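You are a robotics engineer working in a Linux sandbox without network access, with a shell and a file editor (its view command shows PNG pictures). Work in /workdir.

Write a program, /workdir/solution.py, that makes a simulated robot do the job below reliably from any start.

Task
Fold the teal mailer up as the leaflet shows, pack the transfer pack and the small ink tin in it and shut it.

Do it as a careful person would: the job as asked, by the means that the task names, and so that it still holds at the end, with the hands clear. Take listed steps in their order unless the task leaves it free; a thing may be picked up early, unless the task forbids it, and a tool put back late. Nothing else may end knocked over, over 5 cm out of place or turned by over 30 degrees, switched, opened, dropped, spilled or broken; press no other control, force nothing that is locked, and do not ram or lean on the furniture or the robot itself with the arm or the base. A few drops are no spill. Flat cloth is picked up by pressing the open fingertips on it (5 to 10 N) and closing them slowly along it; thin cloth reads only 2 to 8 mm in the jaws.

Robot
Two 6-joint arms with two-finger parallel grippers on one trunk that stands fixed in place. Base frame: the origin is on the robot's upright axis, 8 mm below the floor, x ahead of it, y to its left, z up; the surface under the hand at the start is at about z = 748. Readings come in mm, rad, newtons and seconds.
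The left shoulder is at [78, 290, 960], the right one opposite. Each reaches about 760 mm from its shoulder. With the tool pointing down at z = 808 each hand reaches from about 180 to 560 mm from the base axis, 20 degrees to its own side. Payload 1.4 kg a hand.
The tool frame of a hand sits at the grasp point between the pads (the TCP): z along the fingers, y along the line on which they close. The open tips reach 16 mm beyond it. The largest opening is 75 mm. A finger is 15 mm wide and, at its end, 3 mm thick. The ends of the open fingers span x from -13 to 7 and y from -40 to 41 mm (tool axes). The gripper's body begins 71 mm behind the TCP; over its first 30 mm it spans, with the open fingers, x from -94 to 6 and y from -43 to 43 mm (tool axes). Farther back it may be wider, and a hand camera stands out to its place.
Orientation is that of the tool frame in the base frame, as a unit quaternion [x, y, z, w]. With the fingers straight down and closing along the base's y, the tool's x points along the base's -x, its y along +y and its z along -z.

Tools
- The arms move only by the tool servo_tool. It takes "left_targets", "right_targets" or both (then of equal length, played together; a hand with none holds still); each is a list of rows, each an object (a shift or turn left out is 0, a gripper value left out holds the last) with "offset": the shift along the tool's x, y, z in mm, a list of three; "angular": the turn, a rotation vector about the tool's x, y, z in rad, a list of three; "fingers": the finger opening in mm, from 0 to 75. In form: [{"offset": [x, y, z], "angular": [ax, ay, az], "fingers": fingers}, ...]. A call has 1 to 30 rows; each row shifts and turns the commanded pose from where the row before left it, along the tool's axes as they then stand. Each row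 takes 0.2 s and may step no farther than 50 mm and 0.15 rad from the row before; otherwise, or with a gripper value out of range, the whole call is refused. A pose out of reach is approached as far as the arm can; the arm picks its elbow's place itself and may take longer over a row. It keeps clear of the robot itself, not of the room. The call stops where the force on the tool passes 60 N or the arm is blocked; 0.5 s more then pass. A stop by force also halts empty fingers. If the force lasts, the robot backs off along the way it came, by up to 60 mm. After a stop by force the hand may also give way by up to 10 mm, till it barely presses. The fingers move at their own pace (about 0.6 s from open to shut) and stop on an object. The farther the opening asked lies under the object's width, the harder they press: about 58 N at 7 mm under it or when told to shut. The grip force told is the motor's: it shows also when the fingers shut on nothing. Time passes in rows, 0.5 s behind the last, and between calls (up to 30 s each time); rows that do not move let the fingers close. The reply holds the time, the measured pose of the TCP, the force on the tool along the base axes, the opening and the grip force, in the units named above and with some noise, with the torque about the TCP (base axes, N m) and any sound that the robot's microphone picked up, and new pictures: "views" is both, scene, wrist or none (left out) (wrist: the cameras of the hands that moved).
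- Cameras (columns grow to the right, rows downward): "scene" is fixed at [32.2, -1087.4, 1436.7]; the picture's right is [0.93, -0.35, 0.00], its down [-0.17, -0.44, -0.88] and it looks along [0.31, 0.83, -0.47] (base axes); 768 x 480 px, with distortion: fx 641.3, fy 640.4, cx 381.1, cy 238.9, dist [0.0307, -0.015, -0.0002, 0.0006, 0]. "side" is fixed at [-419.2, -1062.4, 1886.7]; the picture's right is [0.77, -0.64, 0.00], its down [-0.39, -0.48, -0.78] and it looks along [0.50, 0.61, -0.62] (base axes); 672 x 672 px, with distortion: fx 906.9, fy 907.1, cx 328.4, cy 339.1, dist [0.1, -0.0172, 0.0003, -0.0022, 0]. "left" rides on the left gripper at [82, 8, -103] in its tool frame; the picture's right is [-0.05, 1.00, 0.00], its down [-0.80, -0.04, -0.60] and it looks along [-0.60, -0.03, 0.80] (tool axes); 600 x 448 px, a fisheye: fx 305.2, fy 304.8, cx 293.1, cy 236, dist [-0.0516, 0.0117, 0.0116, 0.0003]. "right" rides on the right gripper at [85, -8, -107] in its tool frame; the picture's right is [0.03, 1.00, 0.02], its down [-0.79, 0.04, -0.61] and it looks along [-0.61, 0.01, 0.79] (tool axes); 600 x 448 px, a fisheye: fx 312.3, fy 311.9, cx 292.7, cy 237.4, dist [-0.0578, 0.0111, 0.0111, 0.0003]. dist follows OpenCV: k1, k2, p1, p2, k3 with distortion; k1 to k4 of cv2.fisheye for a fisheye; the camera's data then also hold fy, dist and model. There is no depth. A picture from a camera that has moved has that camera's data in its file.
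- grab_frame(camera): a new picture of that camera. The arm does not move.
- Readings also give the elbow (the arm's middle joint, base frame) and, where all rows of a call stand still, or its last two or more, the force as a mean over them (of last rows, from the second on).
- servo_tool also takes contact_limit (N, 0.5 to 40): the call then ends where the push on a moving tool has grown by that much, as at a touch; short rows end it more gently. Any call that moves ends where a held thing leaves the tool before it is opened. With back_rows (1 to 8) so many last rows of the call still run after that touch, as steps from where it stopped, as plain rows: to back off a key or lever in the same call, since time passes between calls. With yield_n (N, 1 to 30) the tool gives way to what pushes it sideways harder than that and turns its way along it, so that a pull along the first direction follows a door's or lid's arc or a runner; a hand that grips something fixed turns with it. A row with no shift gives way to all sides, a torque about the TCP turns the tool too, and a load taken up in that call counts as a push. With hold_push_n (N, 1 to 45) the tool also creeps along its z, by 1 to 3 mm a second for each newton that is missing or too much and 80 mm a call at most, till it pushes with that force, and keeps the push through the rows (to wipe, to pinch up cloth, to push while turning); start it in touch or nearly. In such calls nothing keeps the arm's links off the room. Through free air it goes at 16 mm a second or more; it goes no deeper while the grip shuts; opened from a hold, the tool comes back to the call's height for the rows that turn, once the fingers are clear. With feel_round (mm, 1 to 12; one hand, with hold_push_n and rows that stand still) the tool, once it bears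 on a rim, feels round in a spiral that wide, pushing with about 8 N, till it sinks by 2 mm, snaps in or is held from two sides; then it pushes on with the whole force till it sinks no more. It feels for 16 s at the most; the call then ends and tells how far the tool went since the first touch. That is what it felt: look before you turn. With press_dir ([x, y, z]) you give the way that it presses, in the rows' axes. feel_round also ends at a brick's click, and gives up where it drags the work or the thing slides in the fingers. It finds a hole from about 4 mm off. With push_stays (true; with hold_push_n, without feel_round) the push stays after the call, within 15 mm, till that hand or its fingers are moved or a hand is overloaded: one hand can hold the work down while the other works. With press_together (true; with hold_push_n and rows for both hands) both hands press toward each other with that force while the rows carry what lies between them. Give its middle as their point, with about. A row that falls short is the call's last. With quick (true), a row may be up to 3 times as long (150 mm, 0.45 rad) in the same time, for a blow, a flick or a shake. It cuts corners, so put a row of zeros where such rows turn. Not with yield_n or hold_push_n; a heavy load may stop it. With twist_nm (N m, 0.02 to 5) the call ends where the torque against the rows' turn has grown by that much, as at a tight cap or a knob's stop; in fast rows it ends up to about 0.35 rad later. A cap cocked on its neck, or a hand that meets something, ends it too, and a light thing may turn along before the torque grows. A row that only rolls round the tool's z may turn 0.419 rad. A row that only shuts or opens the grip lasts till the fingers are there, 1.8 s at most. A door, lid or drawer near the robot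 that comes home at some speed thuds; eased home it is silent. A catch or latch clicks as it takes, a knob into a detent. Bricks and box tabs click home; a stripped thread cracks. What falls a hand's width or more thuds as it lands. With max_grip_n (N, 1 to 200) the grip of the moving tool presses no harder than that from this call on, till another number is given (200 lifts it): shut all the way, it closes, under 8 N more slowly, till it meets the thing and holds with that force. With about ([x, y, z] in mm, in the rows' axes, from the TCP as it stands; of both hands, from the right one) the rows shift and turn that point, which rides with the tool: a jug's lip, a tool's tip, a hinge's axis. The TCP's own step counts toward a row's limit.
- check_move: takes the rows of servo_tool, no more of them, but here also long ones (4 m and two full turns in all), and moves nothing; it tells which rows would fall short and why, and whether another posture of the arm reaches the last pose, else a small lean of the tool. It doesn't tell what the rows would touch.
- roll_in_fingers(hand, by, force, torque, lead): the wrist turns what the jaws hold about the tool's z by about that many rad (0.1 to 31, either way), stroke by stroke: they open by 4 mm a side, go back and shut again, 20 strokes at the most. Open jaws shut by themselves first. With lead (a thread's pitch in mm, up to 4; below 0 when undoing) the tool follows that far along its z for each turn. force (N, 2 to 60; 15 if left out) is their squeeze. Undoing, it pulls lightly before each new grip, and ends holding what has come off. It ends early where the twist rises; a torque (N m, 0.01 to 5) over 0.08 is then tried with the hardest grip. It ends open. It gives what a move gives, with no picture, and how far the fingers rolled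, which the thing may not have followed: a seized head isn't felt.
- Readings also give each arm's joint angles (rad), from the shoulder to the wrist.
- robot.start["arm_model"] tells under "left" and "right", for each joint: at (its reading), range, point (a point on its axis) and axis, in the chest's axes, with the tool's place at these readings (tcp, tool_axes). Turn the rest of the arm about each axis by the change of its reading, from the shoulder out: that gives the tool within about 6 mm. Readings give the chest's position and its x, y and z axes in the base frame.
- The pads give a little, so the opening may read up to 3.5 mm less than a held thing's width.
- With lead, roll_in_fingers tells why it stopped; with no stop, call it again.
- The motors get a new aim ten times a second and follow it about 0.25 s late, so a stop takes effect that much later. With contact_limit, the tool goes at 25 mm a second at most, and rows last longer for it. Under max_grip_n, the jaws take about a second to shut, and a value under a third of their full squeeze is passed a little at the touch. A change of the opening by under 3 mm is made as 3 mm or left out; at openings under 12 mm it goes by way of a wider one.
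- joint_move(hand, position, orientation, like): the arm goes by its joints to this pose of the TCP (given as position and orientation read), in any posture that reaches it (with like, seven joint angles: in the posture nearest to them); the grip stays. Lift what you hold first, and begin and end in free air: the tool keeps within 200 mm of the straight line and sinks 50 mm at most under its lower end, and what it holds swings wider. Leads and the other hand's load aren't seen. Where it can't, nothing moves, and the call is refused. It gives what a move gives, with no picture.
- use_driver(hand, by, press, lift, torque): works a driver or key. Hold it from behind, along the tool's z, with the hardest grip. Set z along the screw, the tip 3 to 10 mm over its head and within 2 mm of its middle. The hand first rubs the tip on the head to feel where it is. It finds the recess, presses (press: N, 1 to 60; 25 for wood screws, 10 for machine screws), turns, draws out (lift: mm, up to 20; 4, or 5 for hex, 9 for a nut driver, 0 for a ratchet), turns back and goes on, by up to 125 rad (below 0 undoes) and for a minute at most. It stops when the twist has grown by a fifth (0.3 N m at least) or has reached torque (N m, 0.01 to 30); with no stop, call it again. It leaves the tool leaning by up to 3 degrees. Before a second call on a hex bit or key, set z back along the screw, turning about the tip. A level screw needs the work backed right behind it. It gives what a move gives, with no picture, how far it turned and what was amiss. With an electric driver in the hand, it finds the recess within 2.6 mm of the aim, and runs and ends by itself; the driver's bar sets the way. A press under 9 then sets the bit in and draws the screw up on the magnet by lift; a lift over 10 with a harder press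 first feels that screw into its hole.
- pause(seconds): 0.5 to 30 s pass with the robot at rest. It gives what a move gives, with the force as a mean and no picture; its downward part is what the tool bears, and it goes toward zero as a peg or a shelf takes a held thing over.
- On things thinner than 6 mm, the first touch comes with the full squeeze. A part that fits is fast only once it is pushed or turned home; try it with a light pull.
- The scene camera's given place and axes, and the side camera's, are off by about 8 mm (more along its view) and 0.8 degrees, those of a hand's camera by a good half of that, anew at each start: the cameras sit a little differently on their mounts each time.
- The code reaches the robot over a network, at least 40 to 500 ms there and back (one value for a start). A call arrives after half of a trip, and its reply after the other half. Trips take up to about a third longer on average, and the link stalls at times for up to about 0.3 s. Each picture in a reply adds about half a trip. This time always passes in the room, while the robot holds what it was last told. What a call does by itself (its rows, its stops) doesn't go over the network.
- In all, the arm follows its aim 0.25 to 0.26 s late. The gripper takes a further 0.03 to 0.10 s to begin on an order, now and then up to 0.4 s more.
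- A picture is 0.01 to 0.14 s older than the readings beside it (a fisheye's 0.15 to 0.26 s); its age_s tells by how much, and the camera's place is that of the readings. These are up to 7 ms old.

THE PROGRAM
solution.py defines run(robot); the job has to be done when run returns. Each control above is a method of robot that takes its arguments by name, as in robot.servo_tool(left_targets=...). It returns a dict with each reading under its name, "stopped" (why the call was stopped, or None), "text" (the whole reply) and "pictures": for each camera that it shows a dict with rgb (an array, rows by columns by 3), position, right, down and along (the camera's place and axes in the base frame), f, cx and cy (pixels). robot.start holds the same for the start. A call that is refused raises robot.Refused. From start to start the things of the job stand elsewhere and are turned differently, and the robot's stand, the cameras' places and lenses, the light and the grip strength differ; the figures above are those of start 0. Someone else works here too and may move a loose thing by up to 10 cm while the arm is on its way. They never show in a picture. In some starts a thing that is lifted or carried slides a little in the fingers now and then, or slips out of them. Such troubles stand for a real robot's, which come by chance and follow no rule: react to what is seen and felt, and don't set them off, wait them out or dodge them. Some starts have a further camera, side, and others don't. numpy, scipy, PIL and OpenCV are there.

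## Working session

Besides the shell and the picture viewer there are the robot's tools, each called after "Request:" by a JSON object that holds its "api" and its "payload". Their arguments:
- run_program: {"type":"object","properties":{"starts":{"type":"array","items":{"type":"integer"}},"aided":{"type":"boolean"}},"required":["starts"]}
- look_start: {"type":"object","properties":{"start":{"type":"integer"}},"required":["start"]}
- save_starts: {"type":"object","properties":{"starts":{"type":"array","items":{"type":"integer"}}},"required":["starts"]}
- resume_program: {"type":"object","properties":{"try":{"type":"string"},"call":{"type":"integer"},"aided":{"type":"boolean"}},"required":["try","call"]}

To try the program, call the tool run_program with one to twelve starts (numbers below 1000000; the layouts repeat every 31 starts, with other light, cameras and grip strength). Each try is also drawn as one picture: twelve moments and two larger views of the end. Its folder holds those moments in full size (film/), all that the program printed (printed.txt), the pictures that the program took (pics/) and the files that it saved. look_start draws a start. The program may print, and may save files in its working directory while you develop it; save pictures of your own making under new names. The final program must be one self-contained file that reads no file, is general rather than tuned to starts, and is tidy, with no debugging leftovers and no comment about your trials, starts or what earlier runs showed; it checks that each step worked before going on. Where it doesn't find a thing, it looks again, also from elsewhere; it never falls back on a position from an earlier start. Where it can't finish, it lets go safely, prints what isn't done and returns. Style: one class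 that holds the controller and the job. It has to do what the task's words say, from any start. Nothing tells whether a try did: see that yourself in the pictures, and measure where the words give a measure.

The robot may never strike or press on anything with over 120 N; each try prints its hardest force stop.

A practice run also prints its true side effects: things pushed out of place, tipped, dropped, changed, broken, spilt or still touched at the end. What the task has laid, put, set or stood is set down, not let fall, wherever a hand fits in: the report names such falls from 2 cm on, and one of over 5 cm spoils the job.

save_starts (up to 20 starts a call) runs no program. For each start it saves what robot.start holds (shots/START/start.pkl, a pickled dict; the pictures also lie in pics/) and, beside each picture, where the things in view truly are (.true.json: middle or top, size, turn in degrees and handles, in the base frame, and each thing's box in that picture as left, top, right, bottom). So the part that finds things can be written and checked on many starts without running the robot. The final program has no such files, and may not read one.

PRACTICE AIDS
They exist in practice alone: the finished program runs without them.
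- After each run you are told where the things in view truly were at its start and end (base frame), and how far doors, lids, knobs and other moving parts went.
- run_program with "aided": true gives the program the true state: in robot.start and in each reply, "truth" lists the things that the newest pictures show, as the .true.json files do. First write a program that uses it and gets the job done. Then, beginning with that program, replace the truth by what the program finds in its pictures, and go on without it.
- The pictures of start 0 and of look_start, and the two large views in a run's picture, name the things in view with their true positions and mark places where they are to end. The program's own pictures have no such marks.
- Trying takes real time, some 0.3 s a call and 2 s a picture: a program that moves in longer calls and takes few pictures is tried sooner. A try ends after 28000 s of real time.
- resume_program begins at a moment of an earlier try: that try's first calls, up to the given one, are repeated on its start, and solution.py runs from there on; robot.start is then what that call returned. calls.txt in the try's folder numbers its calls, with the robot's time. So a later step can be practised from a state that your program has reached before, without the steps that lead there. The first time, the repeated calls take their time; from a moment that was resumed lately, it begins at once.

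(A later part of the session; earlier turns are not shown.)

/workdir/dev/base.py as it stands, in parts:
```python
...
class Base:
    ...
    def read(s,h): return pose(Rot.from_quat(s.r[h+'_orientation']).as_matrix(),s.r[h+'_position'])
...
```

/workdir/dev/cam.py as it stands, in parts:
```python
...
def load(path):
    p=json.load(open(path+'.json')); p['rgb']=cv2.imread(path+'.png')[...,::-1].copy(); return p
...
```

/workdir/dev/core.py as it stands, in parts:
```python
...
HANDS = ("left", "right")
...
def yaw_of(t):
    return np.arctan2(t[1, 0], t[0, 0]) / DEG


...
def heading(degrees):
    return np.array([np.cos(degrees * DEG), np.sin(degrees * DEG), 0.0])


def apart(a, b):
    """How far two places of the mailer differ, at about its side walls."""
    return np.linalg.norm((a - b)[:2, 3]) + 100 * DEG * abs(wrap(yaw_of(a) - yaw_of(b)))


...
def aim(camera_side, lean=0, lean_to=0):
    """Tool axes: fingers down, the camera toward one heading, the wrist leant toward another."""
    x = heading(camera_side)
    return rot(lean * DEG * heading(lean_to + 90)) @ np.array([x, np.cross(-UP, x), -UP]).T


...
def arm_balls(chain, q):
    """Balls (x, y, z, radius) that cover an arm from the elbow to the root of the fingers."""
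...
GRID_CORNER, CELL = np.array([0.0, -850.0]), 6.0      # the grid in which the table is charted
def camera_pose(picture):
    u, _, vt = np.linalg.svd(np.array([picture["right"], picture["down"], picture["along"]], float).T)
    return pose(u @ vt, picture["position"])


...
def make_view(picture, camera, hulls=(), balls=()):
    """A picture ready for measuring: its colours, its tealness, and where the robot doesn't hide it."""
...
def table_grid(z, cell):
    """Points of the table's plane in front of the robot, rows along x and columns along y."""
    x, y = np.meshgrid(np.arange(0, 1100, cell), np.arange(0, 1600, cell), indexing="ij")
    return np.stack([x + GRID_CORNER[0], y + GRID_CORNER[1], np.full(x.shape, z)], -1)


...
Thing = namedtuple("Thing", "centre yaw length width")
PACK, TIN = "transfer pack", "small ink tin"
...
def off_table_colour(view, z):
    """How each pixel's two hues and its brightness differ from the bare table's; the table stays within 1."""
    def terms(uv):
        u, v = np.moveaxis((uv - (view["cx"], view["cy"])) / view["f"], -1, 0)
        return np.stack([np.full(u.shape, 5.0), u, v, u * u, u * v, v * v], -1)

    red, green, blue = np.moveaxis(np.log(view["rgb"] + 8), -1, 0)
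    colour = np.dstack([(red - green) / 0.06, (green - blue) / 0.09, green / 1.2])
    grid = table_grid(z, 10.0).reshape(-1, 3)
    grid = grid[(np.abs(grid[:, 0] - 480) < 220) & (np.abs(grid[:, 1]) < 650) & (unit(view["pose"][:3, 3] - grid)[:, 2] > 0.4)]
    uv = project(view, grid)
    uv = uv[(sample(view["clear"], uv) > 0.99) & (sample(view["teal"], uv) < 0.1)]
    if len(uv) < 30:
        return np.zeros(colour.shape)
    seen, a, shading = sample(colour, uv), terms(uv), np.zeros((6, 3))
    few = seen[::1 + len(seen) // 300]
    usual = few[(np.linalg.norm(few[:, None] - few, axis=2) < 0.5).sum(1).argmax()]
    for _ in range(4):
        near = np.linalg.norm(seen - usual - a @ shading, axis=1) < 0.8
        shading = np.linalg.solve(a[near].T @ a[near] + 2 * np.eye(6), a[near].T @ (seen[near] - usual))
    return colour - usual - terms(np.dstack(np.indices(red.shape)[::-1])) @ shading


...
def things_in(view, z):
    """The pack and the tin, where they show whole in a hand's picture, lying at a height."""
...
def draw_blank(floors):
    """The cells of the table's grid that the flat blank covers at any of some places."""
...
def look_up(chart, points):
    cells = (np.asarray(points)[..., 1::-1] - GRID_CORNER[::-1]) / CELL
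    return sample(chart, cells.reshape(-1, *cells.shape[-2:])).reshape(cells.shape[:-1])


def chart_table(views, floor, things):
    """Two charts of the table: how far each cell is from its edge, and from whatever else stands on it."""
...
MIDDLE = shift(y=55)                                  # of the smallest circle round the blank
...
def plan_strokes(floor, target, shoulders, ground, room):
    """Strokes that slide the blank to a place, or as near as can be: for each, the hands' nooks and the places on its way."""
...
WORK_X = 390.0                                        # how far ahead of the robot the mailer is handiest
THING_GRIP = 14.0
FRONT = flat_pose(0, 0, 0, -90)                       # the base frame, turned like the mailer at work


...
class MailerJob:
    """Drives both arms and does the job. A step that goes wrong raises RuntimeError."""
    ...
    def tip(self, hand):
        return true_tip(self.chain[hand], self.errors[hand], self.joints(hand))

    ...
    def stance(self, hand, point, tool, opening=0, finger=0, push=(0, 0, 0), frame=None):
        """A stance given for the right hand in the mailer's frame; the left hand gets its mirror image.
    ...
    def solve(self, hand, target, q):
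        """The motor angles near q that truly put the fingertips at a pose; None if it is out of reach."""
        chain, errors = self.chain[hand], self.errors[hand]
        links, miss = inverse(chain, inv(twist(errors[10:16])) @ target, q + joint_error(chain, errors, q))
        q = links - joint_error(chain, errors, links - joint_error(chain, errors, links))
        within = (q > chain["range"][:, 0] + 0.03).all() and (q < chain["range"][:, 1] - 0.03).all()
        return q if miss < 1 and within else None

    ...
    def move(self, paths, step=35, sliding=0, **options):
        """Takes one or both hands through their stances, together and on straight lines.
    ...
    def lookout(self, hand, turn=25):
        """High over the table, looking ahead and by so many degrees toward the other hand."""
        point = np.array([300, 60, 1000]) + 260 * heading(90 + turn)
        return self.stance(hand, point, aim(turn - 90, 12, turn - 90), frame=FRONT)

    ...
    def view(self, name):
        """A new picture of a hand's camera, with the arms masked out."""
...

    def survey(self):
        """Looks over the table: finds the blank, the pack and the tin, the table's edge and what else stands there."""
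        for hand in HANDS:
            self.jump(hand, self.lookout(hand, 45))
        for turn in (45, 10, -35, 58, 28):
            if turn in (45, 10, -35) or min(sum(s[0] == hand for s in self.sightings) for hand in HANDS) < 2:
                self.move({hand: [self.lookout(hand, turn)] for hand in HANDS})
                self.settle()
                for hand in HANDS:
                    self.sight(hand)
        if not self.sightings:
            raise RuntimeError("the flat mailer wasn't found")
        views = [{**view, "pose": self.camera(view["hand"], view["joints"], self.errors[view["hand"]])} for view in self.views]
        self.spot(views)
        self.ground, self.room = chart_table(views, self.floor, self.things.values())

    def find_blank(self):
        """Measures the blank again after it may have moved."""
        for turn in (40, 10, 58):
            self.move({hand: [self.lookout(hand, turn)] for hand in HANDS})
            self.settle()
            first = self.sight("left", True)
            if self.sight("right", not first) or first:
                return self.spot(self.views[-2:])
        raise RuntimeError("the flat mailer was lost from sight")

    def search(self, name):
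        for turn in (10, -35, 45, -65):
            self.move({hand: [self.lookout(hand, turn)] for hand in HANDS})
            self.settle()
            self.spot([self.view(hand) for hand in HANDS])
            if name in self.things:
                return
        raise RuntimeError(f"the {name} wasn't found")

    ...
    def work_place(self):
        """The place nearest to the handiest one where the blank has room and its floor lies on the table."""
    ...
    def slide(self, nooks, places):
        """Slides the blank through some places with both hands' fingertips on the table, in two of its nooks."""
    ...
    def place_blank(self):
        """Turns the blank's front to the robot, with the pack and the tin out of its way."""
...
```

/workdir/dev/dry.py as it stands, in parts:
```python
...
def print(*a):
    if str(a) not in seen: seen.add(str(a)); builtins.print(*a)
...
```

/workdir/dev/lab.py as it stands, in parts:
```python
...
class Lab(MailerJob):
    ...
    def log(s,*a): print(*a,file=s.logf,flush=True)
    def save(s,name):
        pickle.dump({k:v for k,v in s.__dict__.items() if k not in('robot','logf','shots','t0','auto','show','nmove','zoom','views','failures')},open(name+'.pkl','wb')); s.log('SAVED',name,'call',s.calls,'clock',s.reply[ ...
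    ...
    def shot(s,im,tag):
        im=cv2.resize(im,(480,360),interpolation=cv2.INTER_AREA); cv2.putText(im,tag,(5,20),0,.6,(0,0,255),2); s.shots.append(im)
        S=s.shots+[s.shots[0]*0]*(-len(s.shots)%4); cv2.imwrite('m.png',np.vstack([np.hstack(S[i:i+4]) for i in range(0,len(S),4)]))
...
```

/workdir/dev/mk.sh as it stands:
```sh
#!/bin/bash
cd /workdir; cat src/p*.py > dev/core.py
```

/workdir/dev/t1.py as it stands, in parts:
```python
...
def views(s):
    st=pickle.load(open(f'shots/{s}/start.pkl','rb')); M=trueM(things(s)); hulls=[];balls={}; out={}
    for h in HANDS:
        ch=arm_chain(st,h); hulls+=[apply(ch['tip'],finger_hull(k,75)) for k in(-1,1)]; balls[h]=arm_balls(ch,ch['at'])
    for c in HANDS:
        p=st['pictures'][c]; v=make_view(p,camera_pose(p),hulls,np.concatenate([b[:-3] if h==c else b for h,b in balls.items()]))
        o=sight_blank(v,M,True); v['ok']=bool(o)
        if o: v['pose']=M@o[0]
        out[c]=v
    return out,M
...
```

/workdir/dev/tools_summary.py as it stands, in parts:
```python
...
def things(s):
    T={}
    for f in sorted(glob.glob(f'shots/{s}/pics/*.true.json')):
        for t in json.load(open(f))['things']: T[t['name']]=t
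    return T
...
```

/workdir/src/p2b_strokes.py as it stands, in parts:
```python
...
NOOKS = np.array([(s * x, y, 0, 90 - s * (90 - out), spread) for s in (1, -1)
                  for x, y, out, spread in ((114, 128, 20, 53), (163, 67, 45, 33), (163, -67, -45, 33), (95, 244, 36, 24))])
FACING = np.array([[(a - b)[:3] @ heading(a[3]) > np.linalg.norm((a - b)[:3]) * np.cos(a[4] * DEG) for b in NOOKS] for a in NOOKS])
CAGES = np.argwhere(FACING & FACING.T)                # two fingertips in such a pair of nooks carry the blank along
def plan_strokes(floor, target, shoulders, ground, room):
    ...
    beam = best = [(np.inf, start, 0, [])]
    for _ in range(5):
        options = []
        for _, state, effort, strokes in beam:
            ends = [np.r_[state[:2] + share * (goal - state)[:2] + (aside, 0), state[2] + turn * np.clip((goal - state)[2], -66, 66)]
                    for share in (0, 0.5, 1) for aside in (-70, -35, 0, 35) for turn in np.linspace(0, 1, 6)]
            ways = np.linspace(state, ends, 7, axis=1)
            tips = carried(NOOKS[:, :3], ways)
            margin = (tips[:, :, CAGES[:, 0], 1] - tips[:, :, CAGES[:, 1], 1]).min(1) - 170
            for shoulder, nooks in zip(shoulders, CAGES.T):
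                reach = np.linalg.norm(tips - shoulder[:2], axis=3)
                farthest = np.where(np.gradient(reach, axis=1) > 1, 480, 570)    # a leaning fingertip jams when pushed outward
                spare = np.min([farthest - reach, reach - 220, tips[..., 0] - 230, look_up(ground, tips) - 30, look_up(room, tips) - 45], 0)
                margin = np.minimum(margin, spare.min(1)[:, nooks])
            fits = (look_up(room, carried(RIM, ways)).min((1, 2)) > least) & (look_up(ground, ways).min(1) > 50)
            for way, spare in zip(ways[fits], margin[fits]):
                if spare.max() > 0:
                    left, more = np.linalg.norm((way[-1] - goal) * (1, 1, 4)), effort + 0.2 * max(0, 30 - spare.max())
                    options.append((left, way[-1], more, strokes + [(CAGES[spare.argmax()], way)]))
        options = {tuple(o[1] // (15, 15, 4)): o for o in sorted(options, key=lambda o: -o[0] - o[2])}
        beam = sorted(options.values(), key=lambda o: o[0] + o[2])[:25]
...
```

View /workdir/v/a.png

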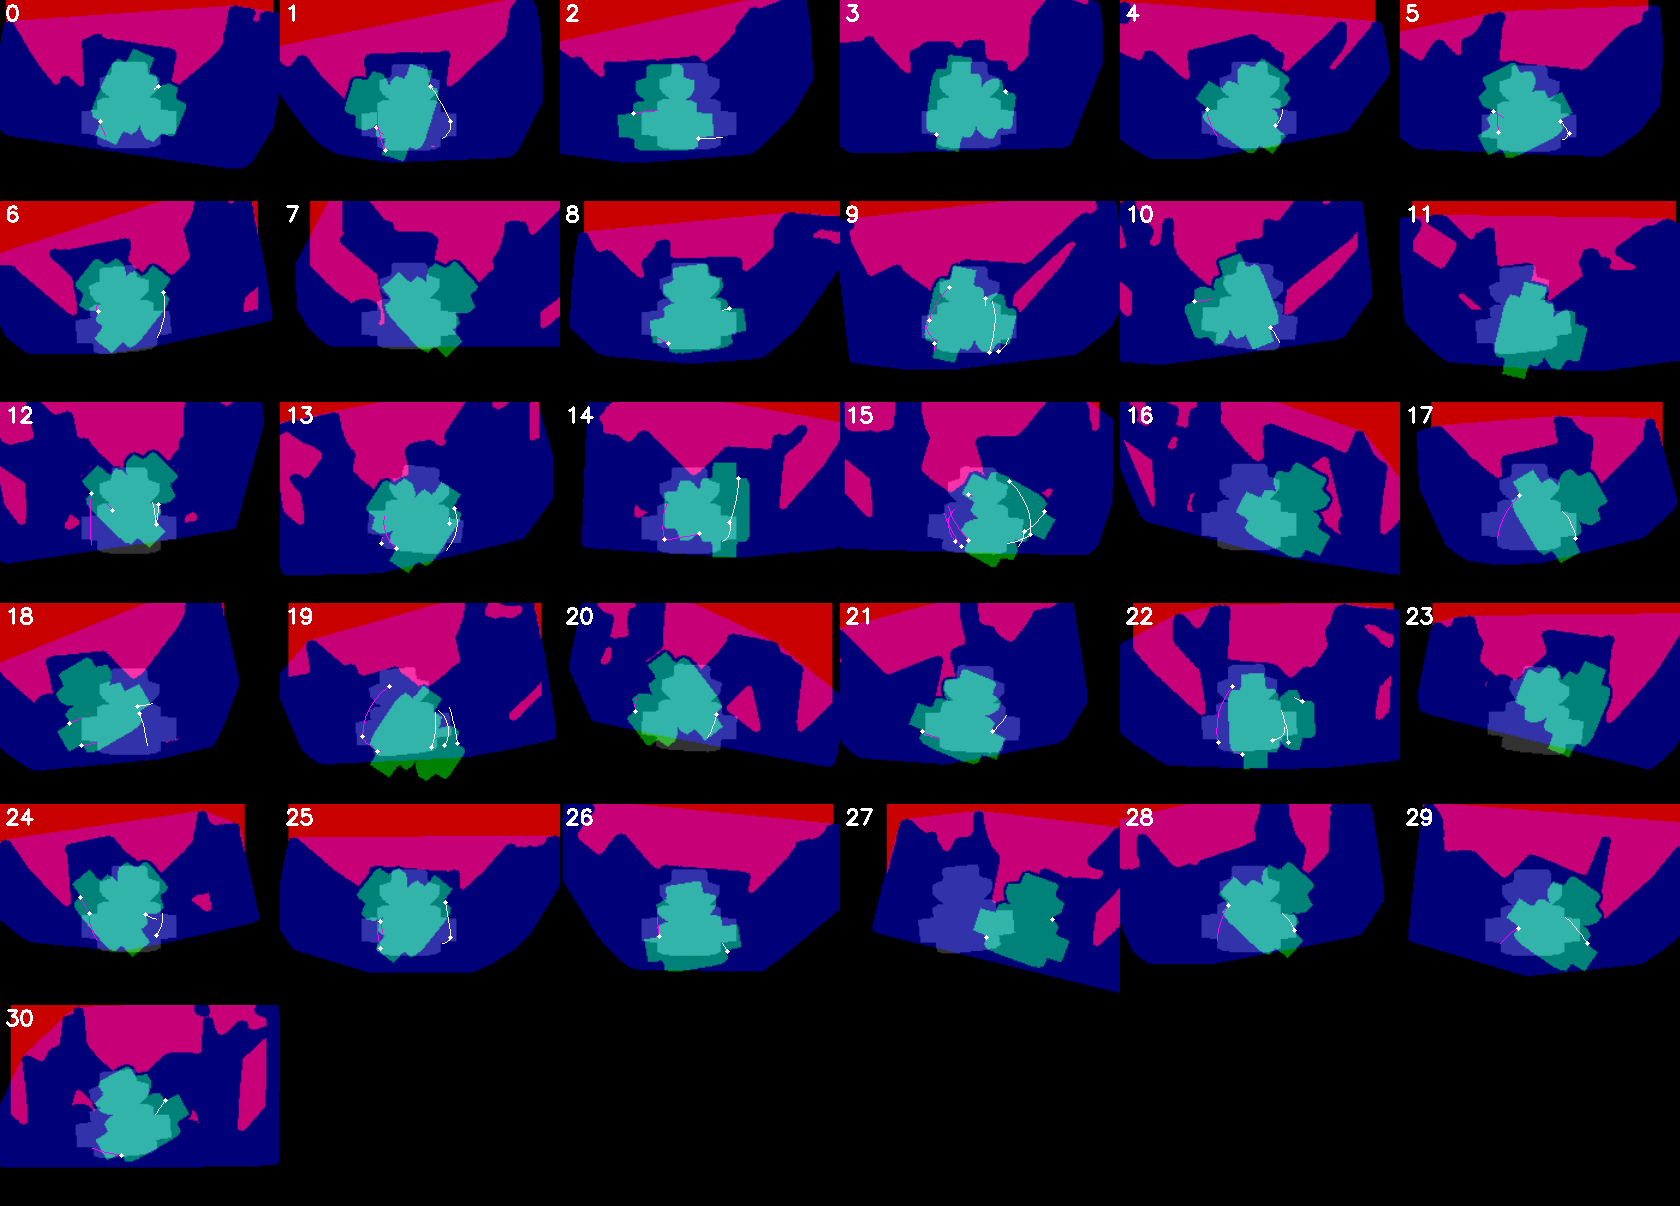

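```bash
cd /workdir && cat > dev/t4.py <<'E'
from t1 import *
np.set_printoptions(precision=0,suppress=True)
class J(MailerJob):
    worst=999
    def settle(s): pass
    def sight(s,h): pass
    def plan(s,h,st):
        s.qs[h]=[]; q=s.aimed[h]
        for x in st:
            q=s.solve(h,x.pose,q)
            if q is None: break
            s.qs[h].append(arm_balls(s.chain[h],q))
        if h=='right':
            for A,B in zip(s.qs['left'],s.qs['right']):
                s.worst=min(s.worst,(np.linalg.norm(A[:,None,:3]-B[None,:,:3],axis=2)-A[:,None,3]-B[None,:,3]).min())
                for X in(A,B):
                    if ((X[:,0]-X[:,3]<155)&(X[:,2]-X[:,3]<842)).any(): s.shelf=1
        return super().plan(h,st)
for s in range(31):
    V,M=views(s); T=things(s)
    class R:
        Refused=ValueError; start=pickle.load(open(f'shots/{s}/start.pkl','rb'))
        def servo_tool(**k):
            assert all(np.linalg.norm(r['offset'])<50 and np.linalg.norm(r['angular'])<.15 for v in k.values() for r in v); return {'stopped':None}
    j=J(R); j.qs={}; j.shelf=0; j.floor=M; j.things={n:Thing(np.r_[T[n]['centre'][:2],M[2,3]],T[n]['yaw'],*T[n]['size'][:2]) for n in(PACK,TIN)}
    j.ground,j.room=chart_table(V.values(),M,j.things.values()); j.room=(max((M@MIDDLE)[0,3]+280,700)-table_grid(0,CELL)[...,0]).astype(np.float32); t=j.work_place()
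    st=plan_strokes(M,t,[j.chain[h]['point'][0] for h in HANDS],j.ground,j.room); e=''
    try:
        for k in st: j.move({h:[j.lookout(h,40)] for h in HANDS}); j.slide(*k)
    except Exception as x: e=repr(x)
    print(s,t[:2,3],round(yaw_of(t)),len(st),round(apart(st[-1][1][-1],t)) if st else None,'arms',round(j.worst),'SHELF'*j.shelf,e,end='; ')
E
python3 dev/t4.py
```

```text
0 [390.   0.] -90 1 261 arms 101  ; 1 [390.   0.] -90 2 0 arms 92  ; 2 [390.   0.] -90 1 0 arms 101  ; 3 [390.   0.] -90 1 274 arms 101  ; 4 [390.   0.] -90 1 0 arms 101  ; 5 [390.   0.] -90 1 0 arms 101  ; 6 [390.   0.] -90 1 0 arms 101  ; 7 [390.   0.] -90 1 0 arms 101  ; 8 [390.   0.] -90 1 0 arms 101  ; 9 [390.   0.] -90 3 0 arms 101  ; 10 [390.   0.] -90 1 253 arms 101  ; 11 [390.   0.] -90 0 None arms 999  ; 12 [390.   0.] -90 1 0 arms 102  ; 13 [390.   0.] -90 1 0 arms 101  ; 14 [390.   0.] -90 2 0 arms 98  ; 15 [390.   0.] -90 4 0 arms 101  ; 16 [390.   0.] -90 2 0 arms 101  ; 17 [390.   0.] -90 1 0 arms 101  ; 18 [390.   0.] -90 1 0 arms 101  ; 19 [390.   0.] -90 3 0 arms 101  ; 20 [408.   0.] -90 1 261 arms 102  ; 21 [390.   0.] -90 1 0 arms 101  ; 22 [390.   0.] -90 3 0 arms 98  ; 23 [414. -15.] -90 1 3 arms 101  ; 24 [390.   0.] -90 1 0 arms 101  ; 25 [390.   0.] -90 1 0 arms 101  ; 26 [390.   0.] -90 1 0 arms 101  ; 27 [390.   0.] -90 1 0 arms 101  ; 28 [390.   0.] -90 1 0 arms 101  ; 29 [390.   0.] -90 1 0 arms 101  ; 30 [390.   0.] -90 1 0 arms 102  ; 
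```

```bash
cd /workdir && sed -i 's/\.min(1) - 170/.min(1) - 90/' src/p2b_strokes.py && dev/mk.sh && python3 dev/t4.py | sed 's/\[390.   0.\] -90//g; s/arms 10[0-9]//g; s/  */ /g'
```

```text
0 3 0 arms 32 ; 1 2 0 arms 92 ; 2 1 0 ; 3 3 0 arms 32 ; 4 1 0 ; 5 1 0 ; 6 1 0 ; 7 1 0 ; 8 1 0 ; 9 3 0 arms 36 ; 10 3 0 arms 35 ; 11 0 None arms 999 ; 12 1 0 ; 13 1 0 ; 14 2 0 arms 98 ; 15 3 0 arms 27 ; 16 2 0 ; 17 1 0 ; 18 1 0 ; 19 3 0 arms 92 ; 20 [408. 0.] -90 1 261 ; 21 1 0 ; 22 3 0 arms 34 ; 23 [414. -15.] -90 1 3 ; 24 1 0 ; 25 1 0 ; 26 1 0 ; 27 1 0 ; 28 1 0 ; 29 1 0 ; 30 1 0 ; 
```

```bash
cd /workdir && python3 - <<'E'
p='/workdir/src/p2b_strokes.py'; t=open(p).read()
t=t.replace("(95, 244, 36, 24))])","(95, 244, 36, 24))]\n                 + [(0, -118, 0, -90, 40)])").replace("reach - 220, tips[..., 0] - 230, look_up(ground, tips) - 30","reach - 185, tips[..., 0] - 195, look_up(ground, tips) - 22").replace("480, 570","485, 580")
open(p,'w').write(t)
E
dev/mk.sh && python3 dev/t4.py | sed 's/\[390.   0.\] -90//g; s/arms 10[0-9]//g; s/  */ /g'
cat >> dev/lab.py <<'E'
def traced(name,after=None):
    f=getattr(Lab,name)
    def g(s,*a,**k):
        try: return f(s,*a,**k)
        finally: after(s,name,*a)
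    setattr(Lab,name,g)
def place_log(s,name,*a):
    m=s.truth['teal mailer']
    s.log(name,*[x[:,:2].astype(int).tolist() if isinstance(x,np.ndarray) else x for x in a[:1]],'est',s.floor[:3,3].round(),round(yaw_of(s.floor)),'true',np.array(m['centre']),m['yaw'],*[f"{n[-4:]}{t.centre[:2].round()}{(t.centre-s.truth[n]['centre'])[:2].round()}" for n,t in s.things.items() if n in s.truth and name!='slide'])
E
cat > solution.py <<'E'
import sys; sys.path.insert(0,'/workdir/dev')
from lab import *
for n in('survey','slide','find_blank','set_aside'): traced(n,place_log)
def run(robot):
    s=Lab(robot); s.survey(); s.save('s')
    im=np.dstack([(s.ground>0)*120,draw_blank([s.floor])*130,(s.room<0)*200]).astype(np.uint8); s.shot(im[::-1,::-1].copy(),'chart')
    s.place_blank(); s.save('placed')
E
```

```text
0 2 0 arms 76 ; 1 2 0 arms 84 ; 2 1 0 ; 3 2 0 arms 90 ; 4 1 0 ; 5 1 0 ; 6 1 0 ; 7 1 0 ; 8 1 0 ; 9 2 0 arms 60 ; 10 2 0 arms 78 ; 11 2 0 arms 87 ; 12 1 0 ; 13 1 0 ; 14 2 0 arms 90 ; 15 3 0 arms 74 ; 16 2 0 ; 17 1 0 ; 18 1 0 ; 19 3 0 arms 70 ; 20 [408. 0.] -90 3 0 arms 83 ; 21 1 0 ; 22 2 0 arms 61 ; 23 [414. -15.] -90 1 3 ; 24 1 0 ; 25 1 0 ; 26 1 0 ; 27 1 0 ; 28 1 0 ; 29 1 0 ; 30 1 0 ; 
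```

Request:
{"api": "run_program", "payload": {"starts": [5,20], "aided": true}}

```text
start 5: the program ran to its end; ended at 35 s after 24 calls; force stops 0; side effects: none; picture: runs/061_start5/film.png
truly, at the start (base frame, mm): teal mailer middle [382.0, 22.0, 749.0], turned -63.0 degrees; transfer pack middle [348.0, 388.0, 756.0], turned -78.0 degrees; teal mailer inside top [386.0, 23.0, 751.0], turned -63.0 degrees; small ink tin middle [290.0, -232.0, 757.0], turned 47.0 degrees; teal mailer right front ear middle [358.0, -133.0, 749.0], turned to -0.0 degrees (shut 90.0, open 0.0); teal mailer front wall middle [300.0, -20.0, 749.0], turned to 0.0 degrees (shut 90.0, open 0.0); teal mailer left back ear middle [407.0, 177.0, 749.0], turned to 0.0 degrees (shut 90.0, open 0.0); teal mailer left inner wall middle [290.0, 204.0, 749.0], turned to 0.0 degrees (shut 90.0, open 0.0); teal mailer left wall top middle [306.0, 173.0, 749.0], turned to 0.0 degrees (shut 90.0, open 0.0); teal mailer left outer wall middle [322.0, 142.0, 749.0], turned to 0.0 degrees (shut 90.0, open 0.0); teal mailer right outer wall middle [443.0, -99.0, 749.0], turned to 0.0 degrees (shut 90.0, open 0.0); teal mailer left lid wing middle [496.0, 208.0, 749.0], turned to 0.0 degrees (shut 90.0, open 0.0); teal mailer right wall top middle [459.0, -130.0, 749.0], turned to 0.0 degrees (shut 90.0, open 0.0); teal mailer right inner wall middle [474.0, -161.0, 749.0], turned to 0.0 degrees (shut 90.0, open 0.0); teal mailer left front ear middle [243.0, 94.0, 749.0], turned to -0.0 degrees (shut 90.0, open 0.0); teal mailer right back ear middle [522.0, -51.0, 749.0], turned to 0.0 degrees (shut 90.0, open 0.0)
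truly, at the end (base frame, mm): teal mailer middle [390.0, 3.0, 749.0], turned -87.0 degrees; transfer pack middle [348.0, 388.0, 756.0], turned -78.0 degrees; teal mailer inside top [394.0, 3.0, 751.0], turned -87.0 degrees; small ink tin middle [290.0, -232.0, 757.0], turned 47.0 degrees; teal mailer right front ear middle [304.0, -128.0, 749.0], turned to 0.0 degrees (shut 90.0, open 0.0); teal mailer left front ear middle [293.0, 126.0, 749.0], turned to 0.2 degrees (shut 90.0, open 0.0); teal mailer left outer wall middle [384.0, 138.0, 749.0], turned to -0.0 degrees (shut 90.0, open 0.0); teal mailer right outer wall middle [396.0, -132.0, 749.0], turned to 0.0 degrees (shut 90.0, open 0.0); teal mailer left wall top middle [382.0, 173.0, 749.0], turned to 0.0 degrees (shut 90.0, open 0.0); teal mailer right wall top middle [398.0, -167.0, 749.0], turned to 0.0 degrees (shut 90.0, open 0.0); teal mailer front wall middle [297.0, -1.0, 749.0], turned to 0.0 degrees (shut 90.0, open 0.0); teal mailer right inner wall middle [399.0, -201.0, 749.0], turned to 0.0 degrees (shut 90.0, open 0.0); teal mailer left inner wall middle [381.0, 207.0, 749.0], turned to -0.0 degrees (shut 90.0, open 0.0); teal mailer left back ear middle [476.0, 134.0, 749.0], turned to 0.0 degrees (shut 90.0, open 0.0); teal mailer right back ear middle [487.0, -120.0, 749.0], turned to 0.0 degrees (shut 90.0, open 0.0); teal mailer back wall middle [483.0, 7.0, 749.0], turned to -0.0 degrees (shut 90.0, open 0.0)
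truly, parts that move: teal mailer right front ear turns from 90 (shut) to 0 (open) degrees: -0 at the start, -0 to -0 on the way, 0 at the end; teal mailer front wall turns from 90 (shut) to 0 (open) degrees: 0 at the start, 0 to 0 on the way, 0 at the end; teal mailer left back ear turns from 90 (shut) to 0 (open) degrees: 0 at the start, 0 to 0 on the way, 0 at the end; teal mailer left inner wall turns from 90 (shut) to 0 (open) degrees: 0 at the start, 0 to 0 on the way, -0 at the end; teal mailer left wall top turns from 90 (shut) to 0 (open) degrees: 0 at the start, 0 to 0 on the way, 0 at the end; teal mailer left outer wall turns from 90 (shut) to 0 (open) degrees: 0 at the start, 0 to 0 on the way, -0 at the end; teal mailer right outer wall turns from 90 (shut) to 0 (open) degrees: 0 at the start, 0 to 0 on the way, 0 at the end; teal mailer left lid wing turns from 90 (shut) to 0 (open) degrees: 0 at the start, 0 to 0 on the way, 0 at the end

start 20: the program crashed; ended at 25 s after 17 calls; force stops 0; side effects: none; picture: runs/061_start20/film.png
truly, at the start (base frame, mm): teal mailer middle [537.0, 21.0, 749.0], turned 37.0 degrees; transfer pack middle [614.0, 258.0, 756.0], turned -97.0 degrees; teal mailer inside top [535.0, 24.0, 751.0], turned 37.0 degrees; small ink tin middle [340.0, -474.0, 757.0], turned 35.0 degrees; teal mailer tuck flap middle [372.0, 237.0, 749.0], turned to -0.0 degrees (shut 90.0, open 0.0); teal mailer lid middle [425.0, 168.0, 749.0], turned to -0.0 degrees (shut 90.0, open 0.0); teal mailer right lid wing middle [517.0, 238.0, 749.0], turned to 0.0 degrees (shut 90.0, open 0.0); teal mailer left lid wing middle [333.0, 98.0, 749.0], turned to 0.0 degrees (shut 90.0, open 0.0); teal mailer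 left inner wall middle [375.0, -103.0, 749.0], turned to 0.0 degrees (shut 90.0, open 0.0)
truly, at the end (base frame, mm): teal mailer middle [537.0, 21.0, 749.0], turned 37.0 degrees; transfer pack middle [614.0, 258.0, 756.0], turned -97.0 degrees; teal mailer inside top [535.0, 24.0, 751.0], turned 37.0 degrees; small ink tin middle [340.0, -474.0, 757.0], turned 35.0 degrees; teal mailer right back ear middle [583.0, 171.0, 749.0], turned to 0.0 degrees (shut 90.0, open 0.0); teal mailer right lid wing middle [517.0, 238.0, 749.0], turned to 0.0 degrees (shut 90.0, open 0.0); teal mailer right inner wall middle [700.0, 145.0, 749.0], turned to 0.0 degrees (shut 90.0, open 0.0); teal mailer right wall top middle [672.0, 124.0, 749.0], turned to 0.0 degrees (shut 90.0, open 0.0); teal mailer right outer wall middle [645.0, 103.0, 749.0], turned to 0.0 degrees (shut 90.0, open 0.0); teal mailer lid middle [425.0, 168.0, 749.0], turned to -0.0 degrees (shut 90.0, open 0.0); teal mailer back wall middle [481.0, 95.0, 749.0], turned to -0.0 degrees (shut 90.0, open 0.0); teal mailer tuck flap middle [372.0, 237.0, 749.0], turned to -0.0 degrees (shut 90.0, open 0.0); teal mailer right front ear middle [694.0, 25.0, 749.0], turned to -0.0 degrees (shut 90.0, open 0.0); teal mailer front wall middle [594.0, -53.0, 749.0], turned to 0.0 degrees (shut 90.0, open 0.0); teal mailer left lid wing middle [333.0, 98.0, 749.0], turned to 0.0 degrees (shut 90.0, open 0.0); teal mailer left back ear middle [380.0, 17.0, 749.0], turned to 0.0 degrees (shut 90.0, open 0.0)
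truly, parts that move: teal mailer tuck flap turns from 90 (shut) to 0 (open) degrees: -0 at the start, -0 to -0 on the way, -0 at the end; teal mailer lid turns from 90 (shut) to 0 (open) degrees: -0 at the start, -0 to -0 on the way, -0 at the end; teal mailer right lid wing turns from 90 (shut) to 0 (open) degrees: 0 at the start, 0 to 0 on the way, 0 at the end; teal mailer left lid wing turns from 90 (shut) to 0 (open) degrees: 0 at the start, 0 to 0 on the way, 0 at the end; teal mailer left inner wall turns from 90 (shut) to 0 (open) degrees: 0 at the start, 0 to 0 on the way, 0 at the end; teal mailer left back ear turns from 90 (shut) to 0 (open) degrees: 0 at the start, 0 to 0 on the way, 0 at the end; teal mailer back wall turns from 90 (shut) to 0 (open) degrees: -0 at the start, -0 to -0 on the way, -0 at the end; teal mailer left wall top turns from 90 (shut) to 0 (open) degrees: 0 at the start, 0 to 0 on the way, 0 at the end
Traceback (most recent call last):
  File "solution.py", line 7, in run
    s.place_blank(); s.save('placed')
    ~~~~~~~~~~~~~^^
  File "/workdir/dev/core.py", line 1051, in place_blank
    self.set_aside(in_way[0], clear)
    ~~~~~~~~~~~~~~^^^^^^^^^^^^^^^^^^
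  File "/workdir/dev/lab.py", line 69, in g
    try: return f(s,*a,**k)
                ~^^^^^^^^^^
  File "/workdir/dev/core.py", line 992, in set_aside
    hand, held, thing = self.pick(name)
                        ~~~~~~~~~^^^^^^
  File "/workdir/dev/core.py", line 952, in pick
    thing, stance = self.things.pop(name), self.grasp(hand, name, most_lean)
                                           ~~~~~~~~~~^^^^^^^^^^^^^^^^^^^^^^^
  File "/workdir/dev/core.py", line 924, in grasp
    thing = self.things[name]
            ~~~~~~~~~~~^^^^^^
KeyError: 'transfer pack'
```

```bash
cd /workdir && ./L 2
```

```text
/workdir/runs/061_start20
survey est [516. 16. 742.] 37 true [537. 21. 749.] 37.0 pack[595. 251.][-19. -7.] tin[317. -483.][-23. -9.]
SAVED s call 14 clock 16.2 real 13
set_aside transfer pack est [516. 16. 742.] 37 true [537. 21. 749.] 37.0 tin[317. -483.][-23. -9.]
                                           ~~~~~~~~~~^^^^^^^^^^^^^^^^^^^^^^^
  File "/workdir/dev/core.py", line 924, in grasp
    thing = self.things[name]
            ~~~~~~~~~~~^^^^^^
KeyError: 'transfer pack'
/workdir/runs/061_start5
survey est [367. 25. 748.] -63 true [382. 22. 749.] -63.0 pack[330. 392.][-18. 4.]
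SAVED s call 14 clock 15.8 real 13
slide [[-163, -67], [163, 67]] est [372. 0. 748.] -90 true [382. 22. 749.] -63.0
find_blank est [374. 8. 749.] -87 true [390. 3. 749.] -87.0 pack[329. 393.][-19. 5.]
SAVED placed call 24 clock 34.1 real 28
```

```bash
cd /workdir && sed -i 's/thing, stance = self.things.pop(name), self.grasp(hand, name, most_lean)/stance, thing = self.grasp(hand, name, most_lean), self.things.pop(name)/' src/p5_placing.py && cat >> dev/lab.py <<'E'
def _view(s,name):
    v=MailerJob.view(s,name); tag=[f.name for f in traceback.extract_stack() if f.name not in('_view','g','sight','<listcomp>')][-1]
    pickle.dump(dict({k:x for k,x in v.items() if k not in('rgb','chroma','teal','clear')},clear=cv2.imencode('.png',v['clear'].astype(np.uint8))[1],truth=dict(s.truth),floor=s.floor,angles=dict(s.angles),world=getattr(s,'world',None),tag=tag,tip=s.tip(name)),open(f'v{s.calls:03d}_{name}.pkl','wb')); return v
Lab.view=_view
def load_views(run,tag=None):
    out=[]
    for f in sorted(glob.glob(f'/workdir/runs/{run}/v[0-9]*.pkl')):
        d=pickle.load(open(f,'rb')); a,b=os.path.split(f)
        if tag and d['tag'] not in tag: continue
        v=make_view({**d,'rgb':cv2.imread(f'{a}/pics/{b[1:-4]}.png')[...,::-1]},d['pose']); out.append({**d,**v,'clear':cv2.imdecode(d['clear'],0).astype(np.float32),'file':a.split('/')[-1]+' '+b[1:-4]})
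    return out
def montage(ims,cols,f='a'):
    ims=ims+[ims[0]*0]*(-len(ims)%cols); cv2.imwrite(f'/workdir/v/{f}.png',np.vstack([np.hstack(ims[i:i+cols]) for i in range(0,len(ims),cols)]))
E
cat > dev/t5.py <<'E'
from lab import *
import json
ims=[]
for f in sorted(glob.glob('runs/061_start5/pics/*right.png'))[1:4]:
    d=json.load(open(f[:-3]+'json')); d['rgb']=cv2.imread(f)[...,::-1]; v=make_view(d,camera_pose(d)); print(things_in(v,748))
    odd=(np.linalg.norm(off_table_colour(v,748),axis=2)>1.05)&(v['teal']<.17); im=cv2.imread(f)
    cv2.drawContours(im,cv2.findContours(odd.astype(np.uint8),cv2.RETR_LIST,1)[0],-1,(255,0,0),1); ims.append(im[:260])
montage(ims,3)
E
python3 dev/t5.py
```

```text
{'transfer pack': [Thing(centre=array([332.6, 392.2, 748. ]), yaw=100.46774673461914, length=104.780029296875, width=57.43594741821289)]}
{}
{}
```

View /workdir/v/a.png

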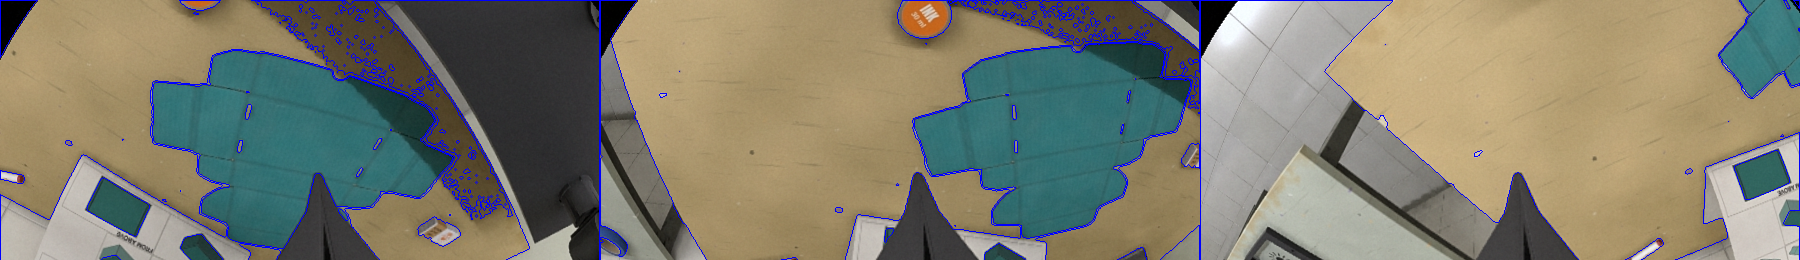

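```bash
cd /workdir && cat > dev/ed.py <<'E'
import glob
def sub(old,new,count=1):
    hits=[p for p in glob.glob('/workdir/src/p*.py')+['/workdir/dev/lab.py'] if old in open(p).read()]
    assert len(hits)==1,(hits,old[:60]); t=open(hits[0]).read(); assert count==0 or t.count(old)==count,(t.count(old),old[:60]); open(hits[0],'w').write(t.replace(old,new))
def method(new):
    """replace a function or method of the same name"""
    import re
    new=new.strip('\n')+'\n'; head=re.match(r'( *)def (\w+)\(',new); ind=head[1]
    pat=re.compile(r'^'+ind+r'def '+head[2]+r'\(.*?\n(?=\n+ {0,%d}\S|\Z)'%len(ind),re.S|re.M)
    hits=[p for p in glob.glob('/workdir/src/p*.py') if pat.search(open(p).read())]; assert len(hits)==1,(hits,head[2])
    t=open(hits[0]).read(); open(hits[0],'w').write(pat.sub(lambda m:new,t,1))
E
cat > /tmp/e.py <<'E'
import sys; sys.path.insert(0,'/workdir/dev')
from ed import *
sub("green / 1.2])","green / 1.8])")
sub("    return colour - usual - terms(np.dstack(np.indices(red.shape)[::-1])) @ shading\n","    off = colour - usual - terms(np.dstack(np.indices(red.shape)[::-1])) @ shading\n    off[..., :2] /= 1 - 1.8 * np.clip(off[..., 2:], -0.6, 0)    # shadows have a hue of their own\n    return off\n")
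method('''
    def lookout(self, hand, turn=25, lean=12):
        """High over the table, looking ahead and by so many degrees toward the other hand."""
        point = np.array([300, 60, 1000]) + (272 - lean) * heading(90 + turn)
        return self.stance(hand, point, aim(turn - 90, lean, turn - 90), frame=FRONT)
''')
sub('''        for turn in (45, 10, -35, 58, 28):
            if turn in (45, 10, -35) or min(sum(s[0] == hand for s in self.sightings) for hand in HANDS) < 2:
                self.move({hand: [self.lookout(hand, turn)] for hand in HANDS})
                self.settle()
                for hand in HANDS:
                    self.sight(hand)
''','''        for count, lookout in enumerate(LOOKOUTS):
            if count < 4 or min(sum(s[0] == hand for s in self.sightings) for hand in HANDS) < 2:
                self.look_out(*lookout)
                for hand in HANDS:
                    self.sight(hand)
''')
sub('''    def survey(self):''','''    def look_out(self, turn, lean=12):
        self.move({hand: [self.lookout(hand, turn, lean)] for hand in HANDS})
        self.settle()

    def survey(self):''')
sub('''        for turn in (40, 10, 58):
            self.move({hand: [self.lookout(hand, turn)] for hand in HANDS})
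            self.settle()
''','''        for turn in (40, 10, 58):
            self.look_out(turn)
''')
sub('''        for turn in (10, -35, 45, -65):
            self.move({hand: [self.lookout(hand, turn)] for hand in HANDS})
            self.settle()
''','''        for lookout in LOOKOUTS:
            self.look_out(*lookout)
''')
sub("THING_GRIP = 14.0\n","THING_GRIP = 14.0\nLOOKOUTS = ((45, 12), (5, 12), (-45, -12), (25, -12), (58, 8), (-20, 12), (-10, -12), (-70, 5))    # turn, lean\n")
E
python3 /tmp/e.py && python3 dev/dry.py n
```

```text
UNDEFINED s in top
UNDEFINED x in top
UNDEFINED y in top
UNDEFINED out in top
UNDEFINED spread in top
UNDEFINED b in top
dry ok
```

Request:
{"api": "run_program", "payload": {"starts": [20,19], "aided": true}}

```text
start 20: the program crashed; ended at 13 s after 10 calls; force stops 0; side effects: none; picture: runs/062_start20/film.png
truly, at the start (base frame, mm): teal mailer middle [537.0, 21.0, 749.0], turned 37.0 degrees; transfer pack middle [614.0, 258.0, 756.0], turned -97.0 degrees; teal mailer inside top [535.0, 24.0, 751.0], turned 37.0 degrees; small ink tin middle [340.0, -474.0, 757.0], turned 35.0 degrees; teal mailer tuck flap middle [372.0, 237.0, 749.0], turned to -0.0 degrees (shut 90.0, open 0.0); teal mailer lid middle [425.0, 168.0, 749.0], turned to -0.0 degrees (shut 90.0, open 0.0); teal mailer right lid wing middle [517.0, 238.0, 749.0], turned to 0.0 degrees (shut 90.0, open 0.0); teal mailer left lid wing middle [333.0, 98.0, 749.0], turned to 0.0 degrees (shut 90.0, open 0.0); teal mailer left inner wall middle [375.0, -103.0, 749.0], turned to 0.0 degrees (shut 90.0, open 0.0)
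truly, at the end (base frame, mm): teal mailer middle [537.0, 21.0, 749.0], turned 37.0 degrees; transfer pack middle [614.0, 258.0, 756.0], turned -97.0 degrees; teal mailer inside top [535.0, 24.0, 751.0], turned 37.0 degrees; small ink tin middle [340.0, -474.0, 757.0], turned 35.0 degrees; teal mailer tuck flap middle [372.0, 237.0, 749.0], turned to -0.0 degrees (shut 90.0, open 0.0); teal mailer lid middle [425.0, 168.0, 749.0], turned to -0.0 degrees (shut 90.0, open 0.0); teal mailer left lid wing middle [333.0, 98.0, 749.0], turned to 0.0 degrees (shut 90.0, open 0.0); teal mailer left inner wall middle [375.0, -103.0, 749.0], turned to 0.0 degrees (shut 90.0, open 0.0); teal mailer right lid wing middle [517.0, 238.0, 749.0], turned to 0.0 degrees (shut 90.0, open 0.0); teal mailer left wall top middle [402.0, -82.0, 749.0], turned to 0.0 degrees (shut 90.0, open 0.0); teal mailer left front ear middle [492.0, -129.0, 749.0], turned to -0.0 degrees (shut 90.0, open 0.0); teal mailer back wall middle [481.0, 95.0, 749.0], turned to -0.0 degrees (shut 90.0, open 0.0); teal mailer left outer wall middle [430.0, -61.0, 749.0], turned to 0.0 degrees (shut 90.0, open 0.0); teal mailer left back ear middle [380.0, 17.0, 749.0], turned to 0.0 degrees (shut 90.0, open 0.0); teal mailer right back ear middle [583.0, 171.0, 749.0], turned to 0.0 degrees (shut 90.0, open 0.0); teal mailer front wall middle [594.0, -53.0, 749.0], turned to 0.0 degrees (shut 90.0, open 0.0)
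truly, parts that move: teal mailer tuck flap turns from 90 (shut) to 0 (open) degrees: -0 at the start, -0 to -0 on the way, -0 at the end; teal mailer lid turns from 90 (shut) to 0 (open) degrees: -0 at the start, -0 to -0 on the way, -0 at the end; teal mailer right lid wing turns from 90 (shut) to 0 (open) degrees: 0 at the start, 0 to 0 on the way, 0 at the end; teal mailer left lid wing turns from 90 (shut) to 0 (open) degrees: 0 at the start, 0 to 0 on the way, 0 at the end; teal mailer left inner wall turns from 90 (shut) to 0 (open) degrees: 0 at the start, 0 to 0 on the way, 0 at the end; teal mailer left back ear turns from 90 (shut) to 0 (open) degrees: 0 at the start, 0 to 0 on the way, 0 at the end; teal mailer back wall turns from 90 (shut) to 0 (open) degrees: -0 at the start, -0 to -0 on the way, -0 at the end; teal mailer left wall top turns from 90 (shut) to 0 (open) degrees: 0 at the start, 0 to 0 on the way, 0 at the end
Traceback (most recent call last):
  File "solution.py", line 5, in run
    s=Lab(robot); s.survey(); s.save('s')
                  ~~~~~~~~^^
  File "/workdir/dev/lab.py", line 69, in g
    try: return f(s,*a,**k)
                ~^^^^^^^^^^
  File "/workdir/dev/core.py", line 861, in survey
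    self.look_out(*lookout)
    ~~~~~~~~~~~~~^^^^^^^^^^
  File "/workdir/dev/core.py", line 852, in look_out
    self.move({hand: [self.lookout(hand, turn, lean)] for hand in HANDS})
    ~~~~~~~~~^^^^^^^^^^^^^^^^^^^^^^^^^^^^^^^^^^^^^^^^^^^^^^^^^^^^^^^^^^^^
  File "/workdir/dev/lab.py", line 33, in move
    try: super().move(*a,**k)
         ~~~~~~~~~~~~^^^^^^^^
  File "/workdir/dev/core.py", line 730, in move
    plans = {hand: self.plan(hand, stances[1:]) for hand, stances in dense.items()}
                   ~~~~~~~~~^^^^^^^^^^^^^^^^^^^
  File "/workdir/dev/core.py", line 701, in plan
    raise RuntimeError(f"the {hand} hand can't reach {stance.pose[:3, 3].round()}")
RuntimeError: the left hand can't reach [ 273.  438. 1001.]

start 19: the program crashed; ended at 11 s after 10 calls; force stops 0; side effects: none; picture: runs/062_start19/film.png
truly, at the start (base frame, mm): teal mailer middle [359.0, 18.0, 741.0], turned 146.0 degrees; transfer pack middle [373.0, 394.0, 749.0], turned 103.0 degrees; teal mailer inside top [357.0, 14.0, 743.0], turned 146.0 degrees; small ink tin middle [520.0, -194.0, 749.0], turned 138.0 degrees; teal mailer right front ear middle [304.0, 165.0, 741.0], turned to -0.0 degrees (shut 90.0, open 0.0); teal mailer front wall middle [411.0, 95.0, 741.0], turned to 0.0 degrees (shut 90.0, open 0.0); teal mailer right outer wall middle [247.0, 92.0, 741.0], turned to 0.0 degrees (shut 90.0, open 0.0); teal mailer right wall top middle [218.0, 112.0, 741.0], turned to 0.0 degrees (shut 90.0, open 0.0); teal mailer right inner wall middle [189.0, 131.0, 741.0], turned to 0.0 degrees (shut 90.0, open 0.0); teal mailer right back ear middle [202.0, 12.0, 741.0], turned to 0.0 degrees (shut 90.0, open 0.0); teal mailer left front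 ear middle [516.0, 23.0, 741.0], turned to -0.0 degrees (shut 90.0, open 0.0); teal mailer back wall middle [307.0, -60.0, 741.0], turned to -0.0 degrees (shut 90.0, open 0.0); teal mailer tuck flap middle [208.0, -209.0, 741.0], turned to -0.0 degrees (shut 90.0, open 0.0); teal mailer left lid wing middle [352.0, -201.0, 741.0], turned to 0.0 degrees (shut 90.0, open 0.0); teal mailer left outer wall middle [472.0, -57.0, 741.0], turned to 0.0 degrees (shut 90.0, open 0.0); teal mailer left wall top middle [501.0, -77.0, 741.0], turned to 0.0 degrees (shut 90.0, open 0.0)
truly, at the end (base frame, mm): teal mailer middle [359.0, 18.0, 741.0], turned 146.0 degrees; transfer pack middle [373.0, 394.0, 749.0], turned 103.0 degrees; teal mailer inside top [357.0, 14.0, 743.0], turned 146.0 degrees; small ink tin middle [520.0, -194.0, 749.0], turned 138.0 degrees; teal mailer left lid wing middle [352.0, -201.0, 741.0], turned to 0.0 degrees (shut 90.0, open 0.0); teal mailer right front ear middle [304.0, 165.0, 741.0], turned to -0.0 degrees (shut 90.0, open 0.0); teal mailer tuck flap middle [208.0, -209.0, 741.0], turned to -0.0 degrees (shut 90.0, open 0.0); teal mailer lid middle [257.0, -136.0, 741.0], turned to -0.0 degrees (shut 90.0, open 0.0); teal mailer left back ear middle [414.0, -129.0, 741.0], turned to 0.0 degrees (shut 90.0, open 0.0); teal mailer right wall top middle [218.0, 112.0, 741.0], turned to 0.0 degrees (shut 90.0, open 0.0); teal mailer right inner wall middle [189.0, 131.0, 741.0], turned to 0.0 degrees (shut 90.0, open 0.0); teal mailer right outer wall middle [247.0, 92.0, 741.0], turned to 0.0 degrees (shut 90.0, open 0.0); teal mailer front wall middle [411.0, 95.0, 741.0], turned to 0.0 degrees (shut 90.0, open 0.0); teal mailer back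 wall middle [307.0, -60.0, 741.0], turned to -0.0 degrees (shut 90.0, open 0.0); teal mailer right lid wing middle [160.0, -73.0, 741.0], turned to 0.0 degrees (shut 90.0, open 0.0); teal mailer left outer wall middle [472.0, -57.0, 741.0], turned to 0.0 degrees (shut 90.0, open 0.0)
truly, parts that move: teal mailer right front ear turns from 90 (shut) to 0 (open) degrees: -0 at the start, -0 to -0 on the way, -0 at the end; teal mailer front wall turns from 90 (shut) to 0 (open) degrees: 0 at the start, 0 to 0 on the way, 0 at the end; teal mailer right outer wall turns from 90 (shut) to 0 (open) degrees: 0 at the start, 0 to 0 on the way, 0 at the end; teal mailer right wall top turns from 90 (shut) to 0 (open) degrees: 0 at the start, 0 to 0 on the way, 0 at the end; teal mailer right inner wall turns from 90 (shut) to 0 (open) degrees: 0 at the start, 0 to 0 on the way, 0 at the end; teal mailer right back ear turns from 90 (shut) to 0 (open) degrees: 0 at the start, 0 to 0 on the way, 0 at the end; teal mailer left front ear turns from 90 (shut) to 0 (open) degrees: -0 at the start, -0 to -0 on the way, -0 at the end; teal mailer back wall turns from 90 (shut) to 0 (open) degrees: -0 at the start, -0 to -0 on the way, -0 at the end
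Traceback (most recent call last):
  File "solution.py", line 5, in run
    s=Lab(robot); s.survey(); s.save('s')
                  ~~~~~~~~^^
  File "/workdir/dev/lab.py", line 69, in g
    try: return f(s,*a,**k)
                ~^^^^^^^^^^
  File "/workdir/dev/core.py", line 861, in survey
    self.look_out(*lookout)
    ~~~~~~~~~~~~~^^^^^^^^^^
  File "/workdir/dev/core.py", line 852, in look_out
    self.move({hand: [self.lookout(hand, turn, lean)] for hand in HANDS})
    ~~~~~~~~~^^^^^^^^^^^^^^^^^^^^^^^^^^^^^^^^^^^^^^^^^^^^^^^^^^^^^^^^^^^^
  File "/workdir/dev/lab.py", line 33, in move
    try: super().move(*a,**k)
         ~~~~~~~~~~~~^^^^^^^^
  File "/workdir/dev/core.py", line 730, in move
    plans = {hand: self.plan(hand, stances[1:]) for hand, stances in dense.items()}
                   ~~~~~~~~~^^^^^^^^^^^^^^^^^^^
  File "/workdir/dev/core.py", line 701, in plan
    raise RuntimeError(f"the {hand} hand can't reach {stance.pose[:3, 3].round()}")
RuntimeError: the left hand can't reach [ 277.  418. 1001.]
```

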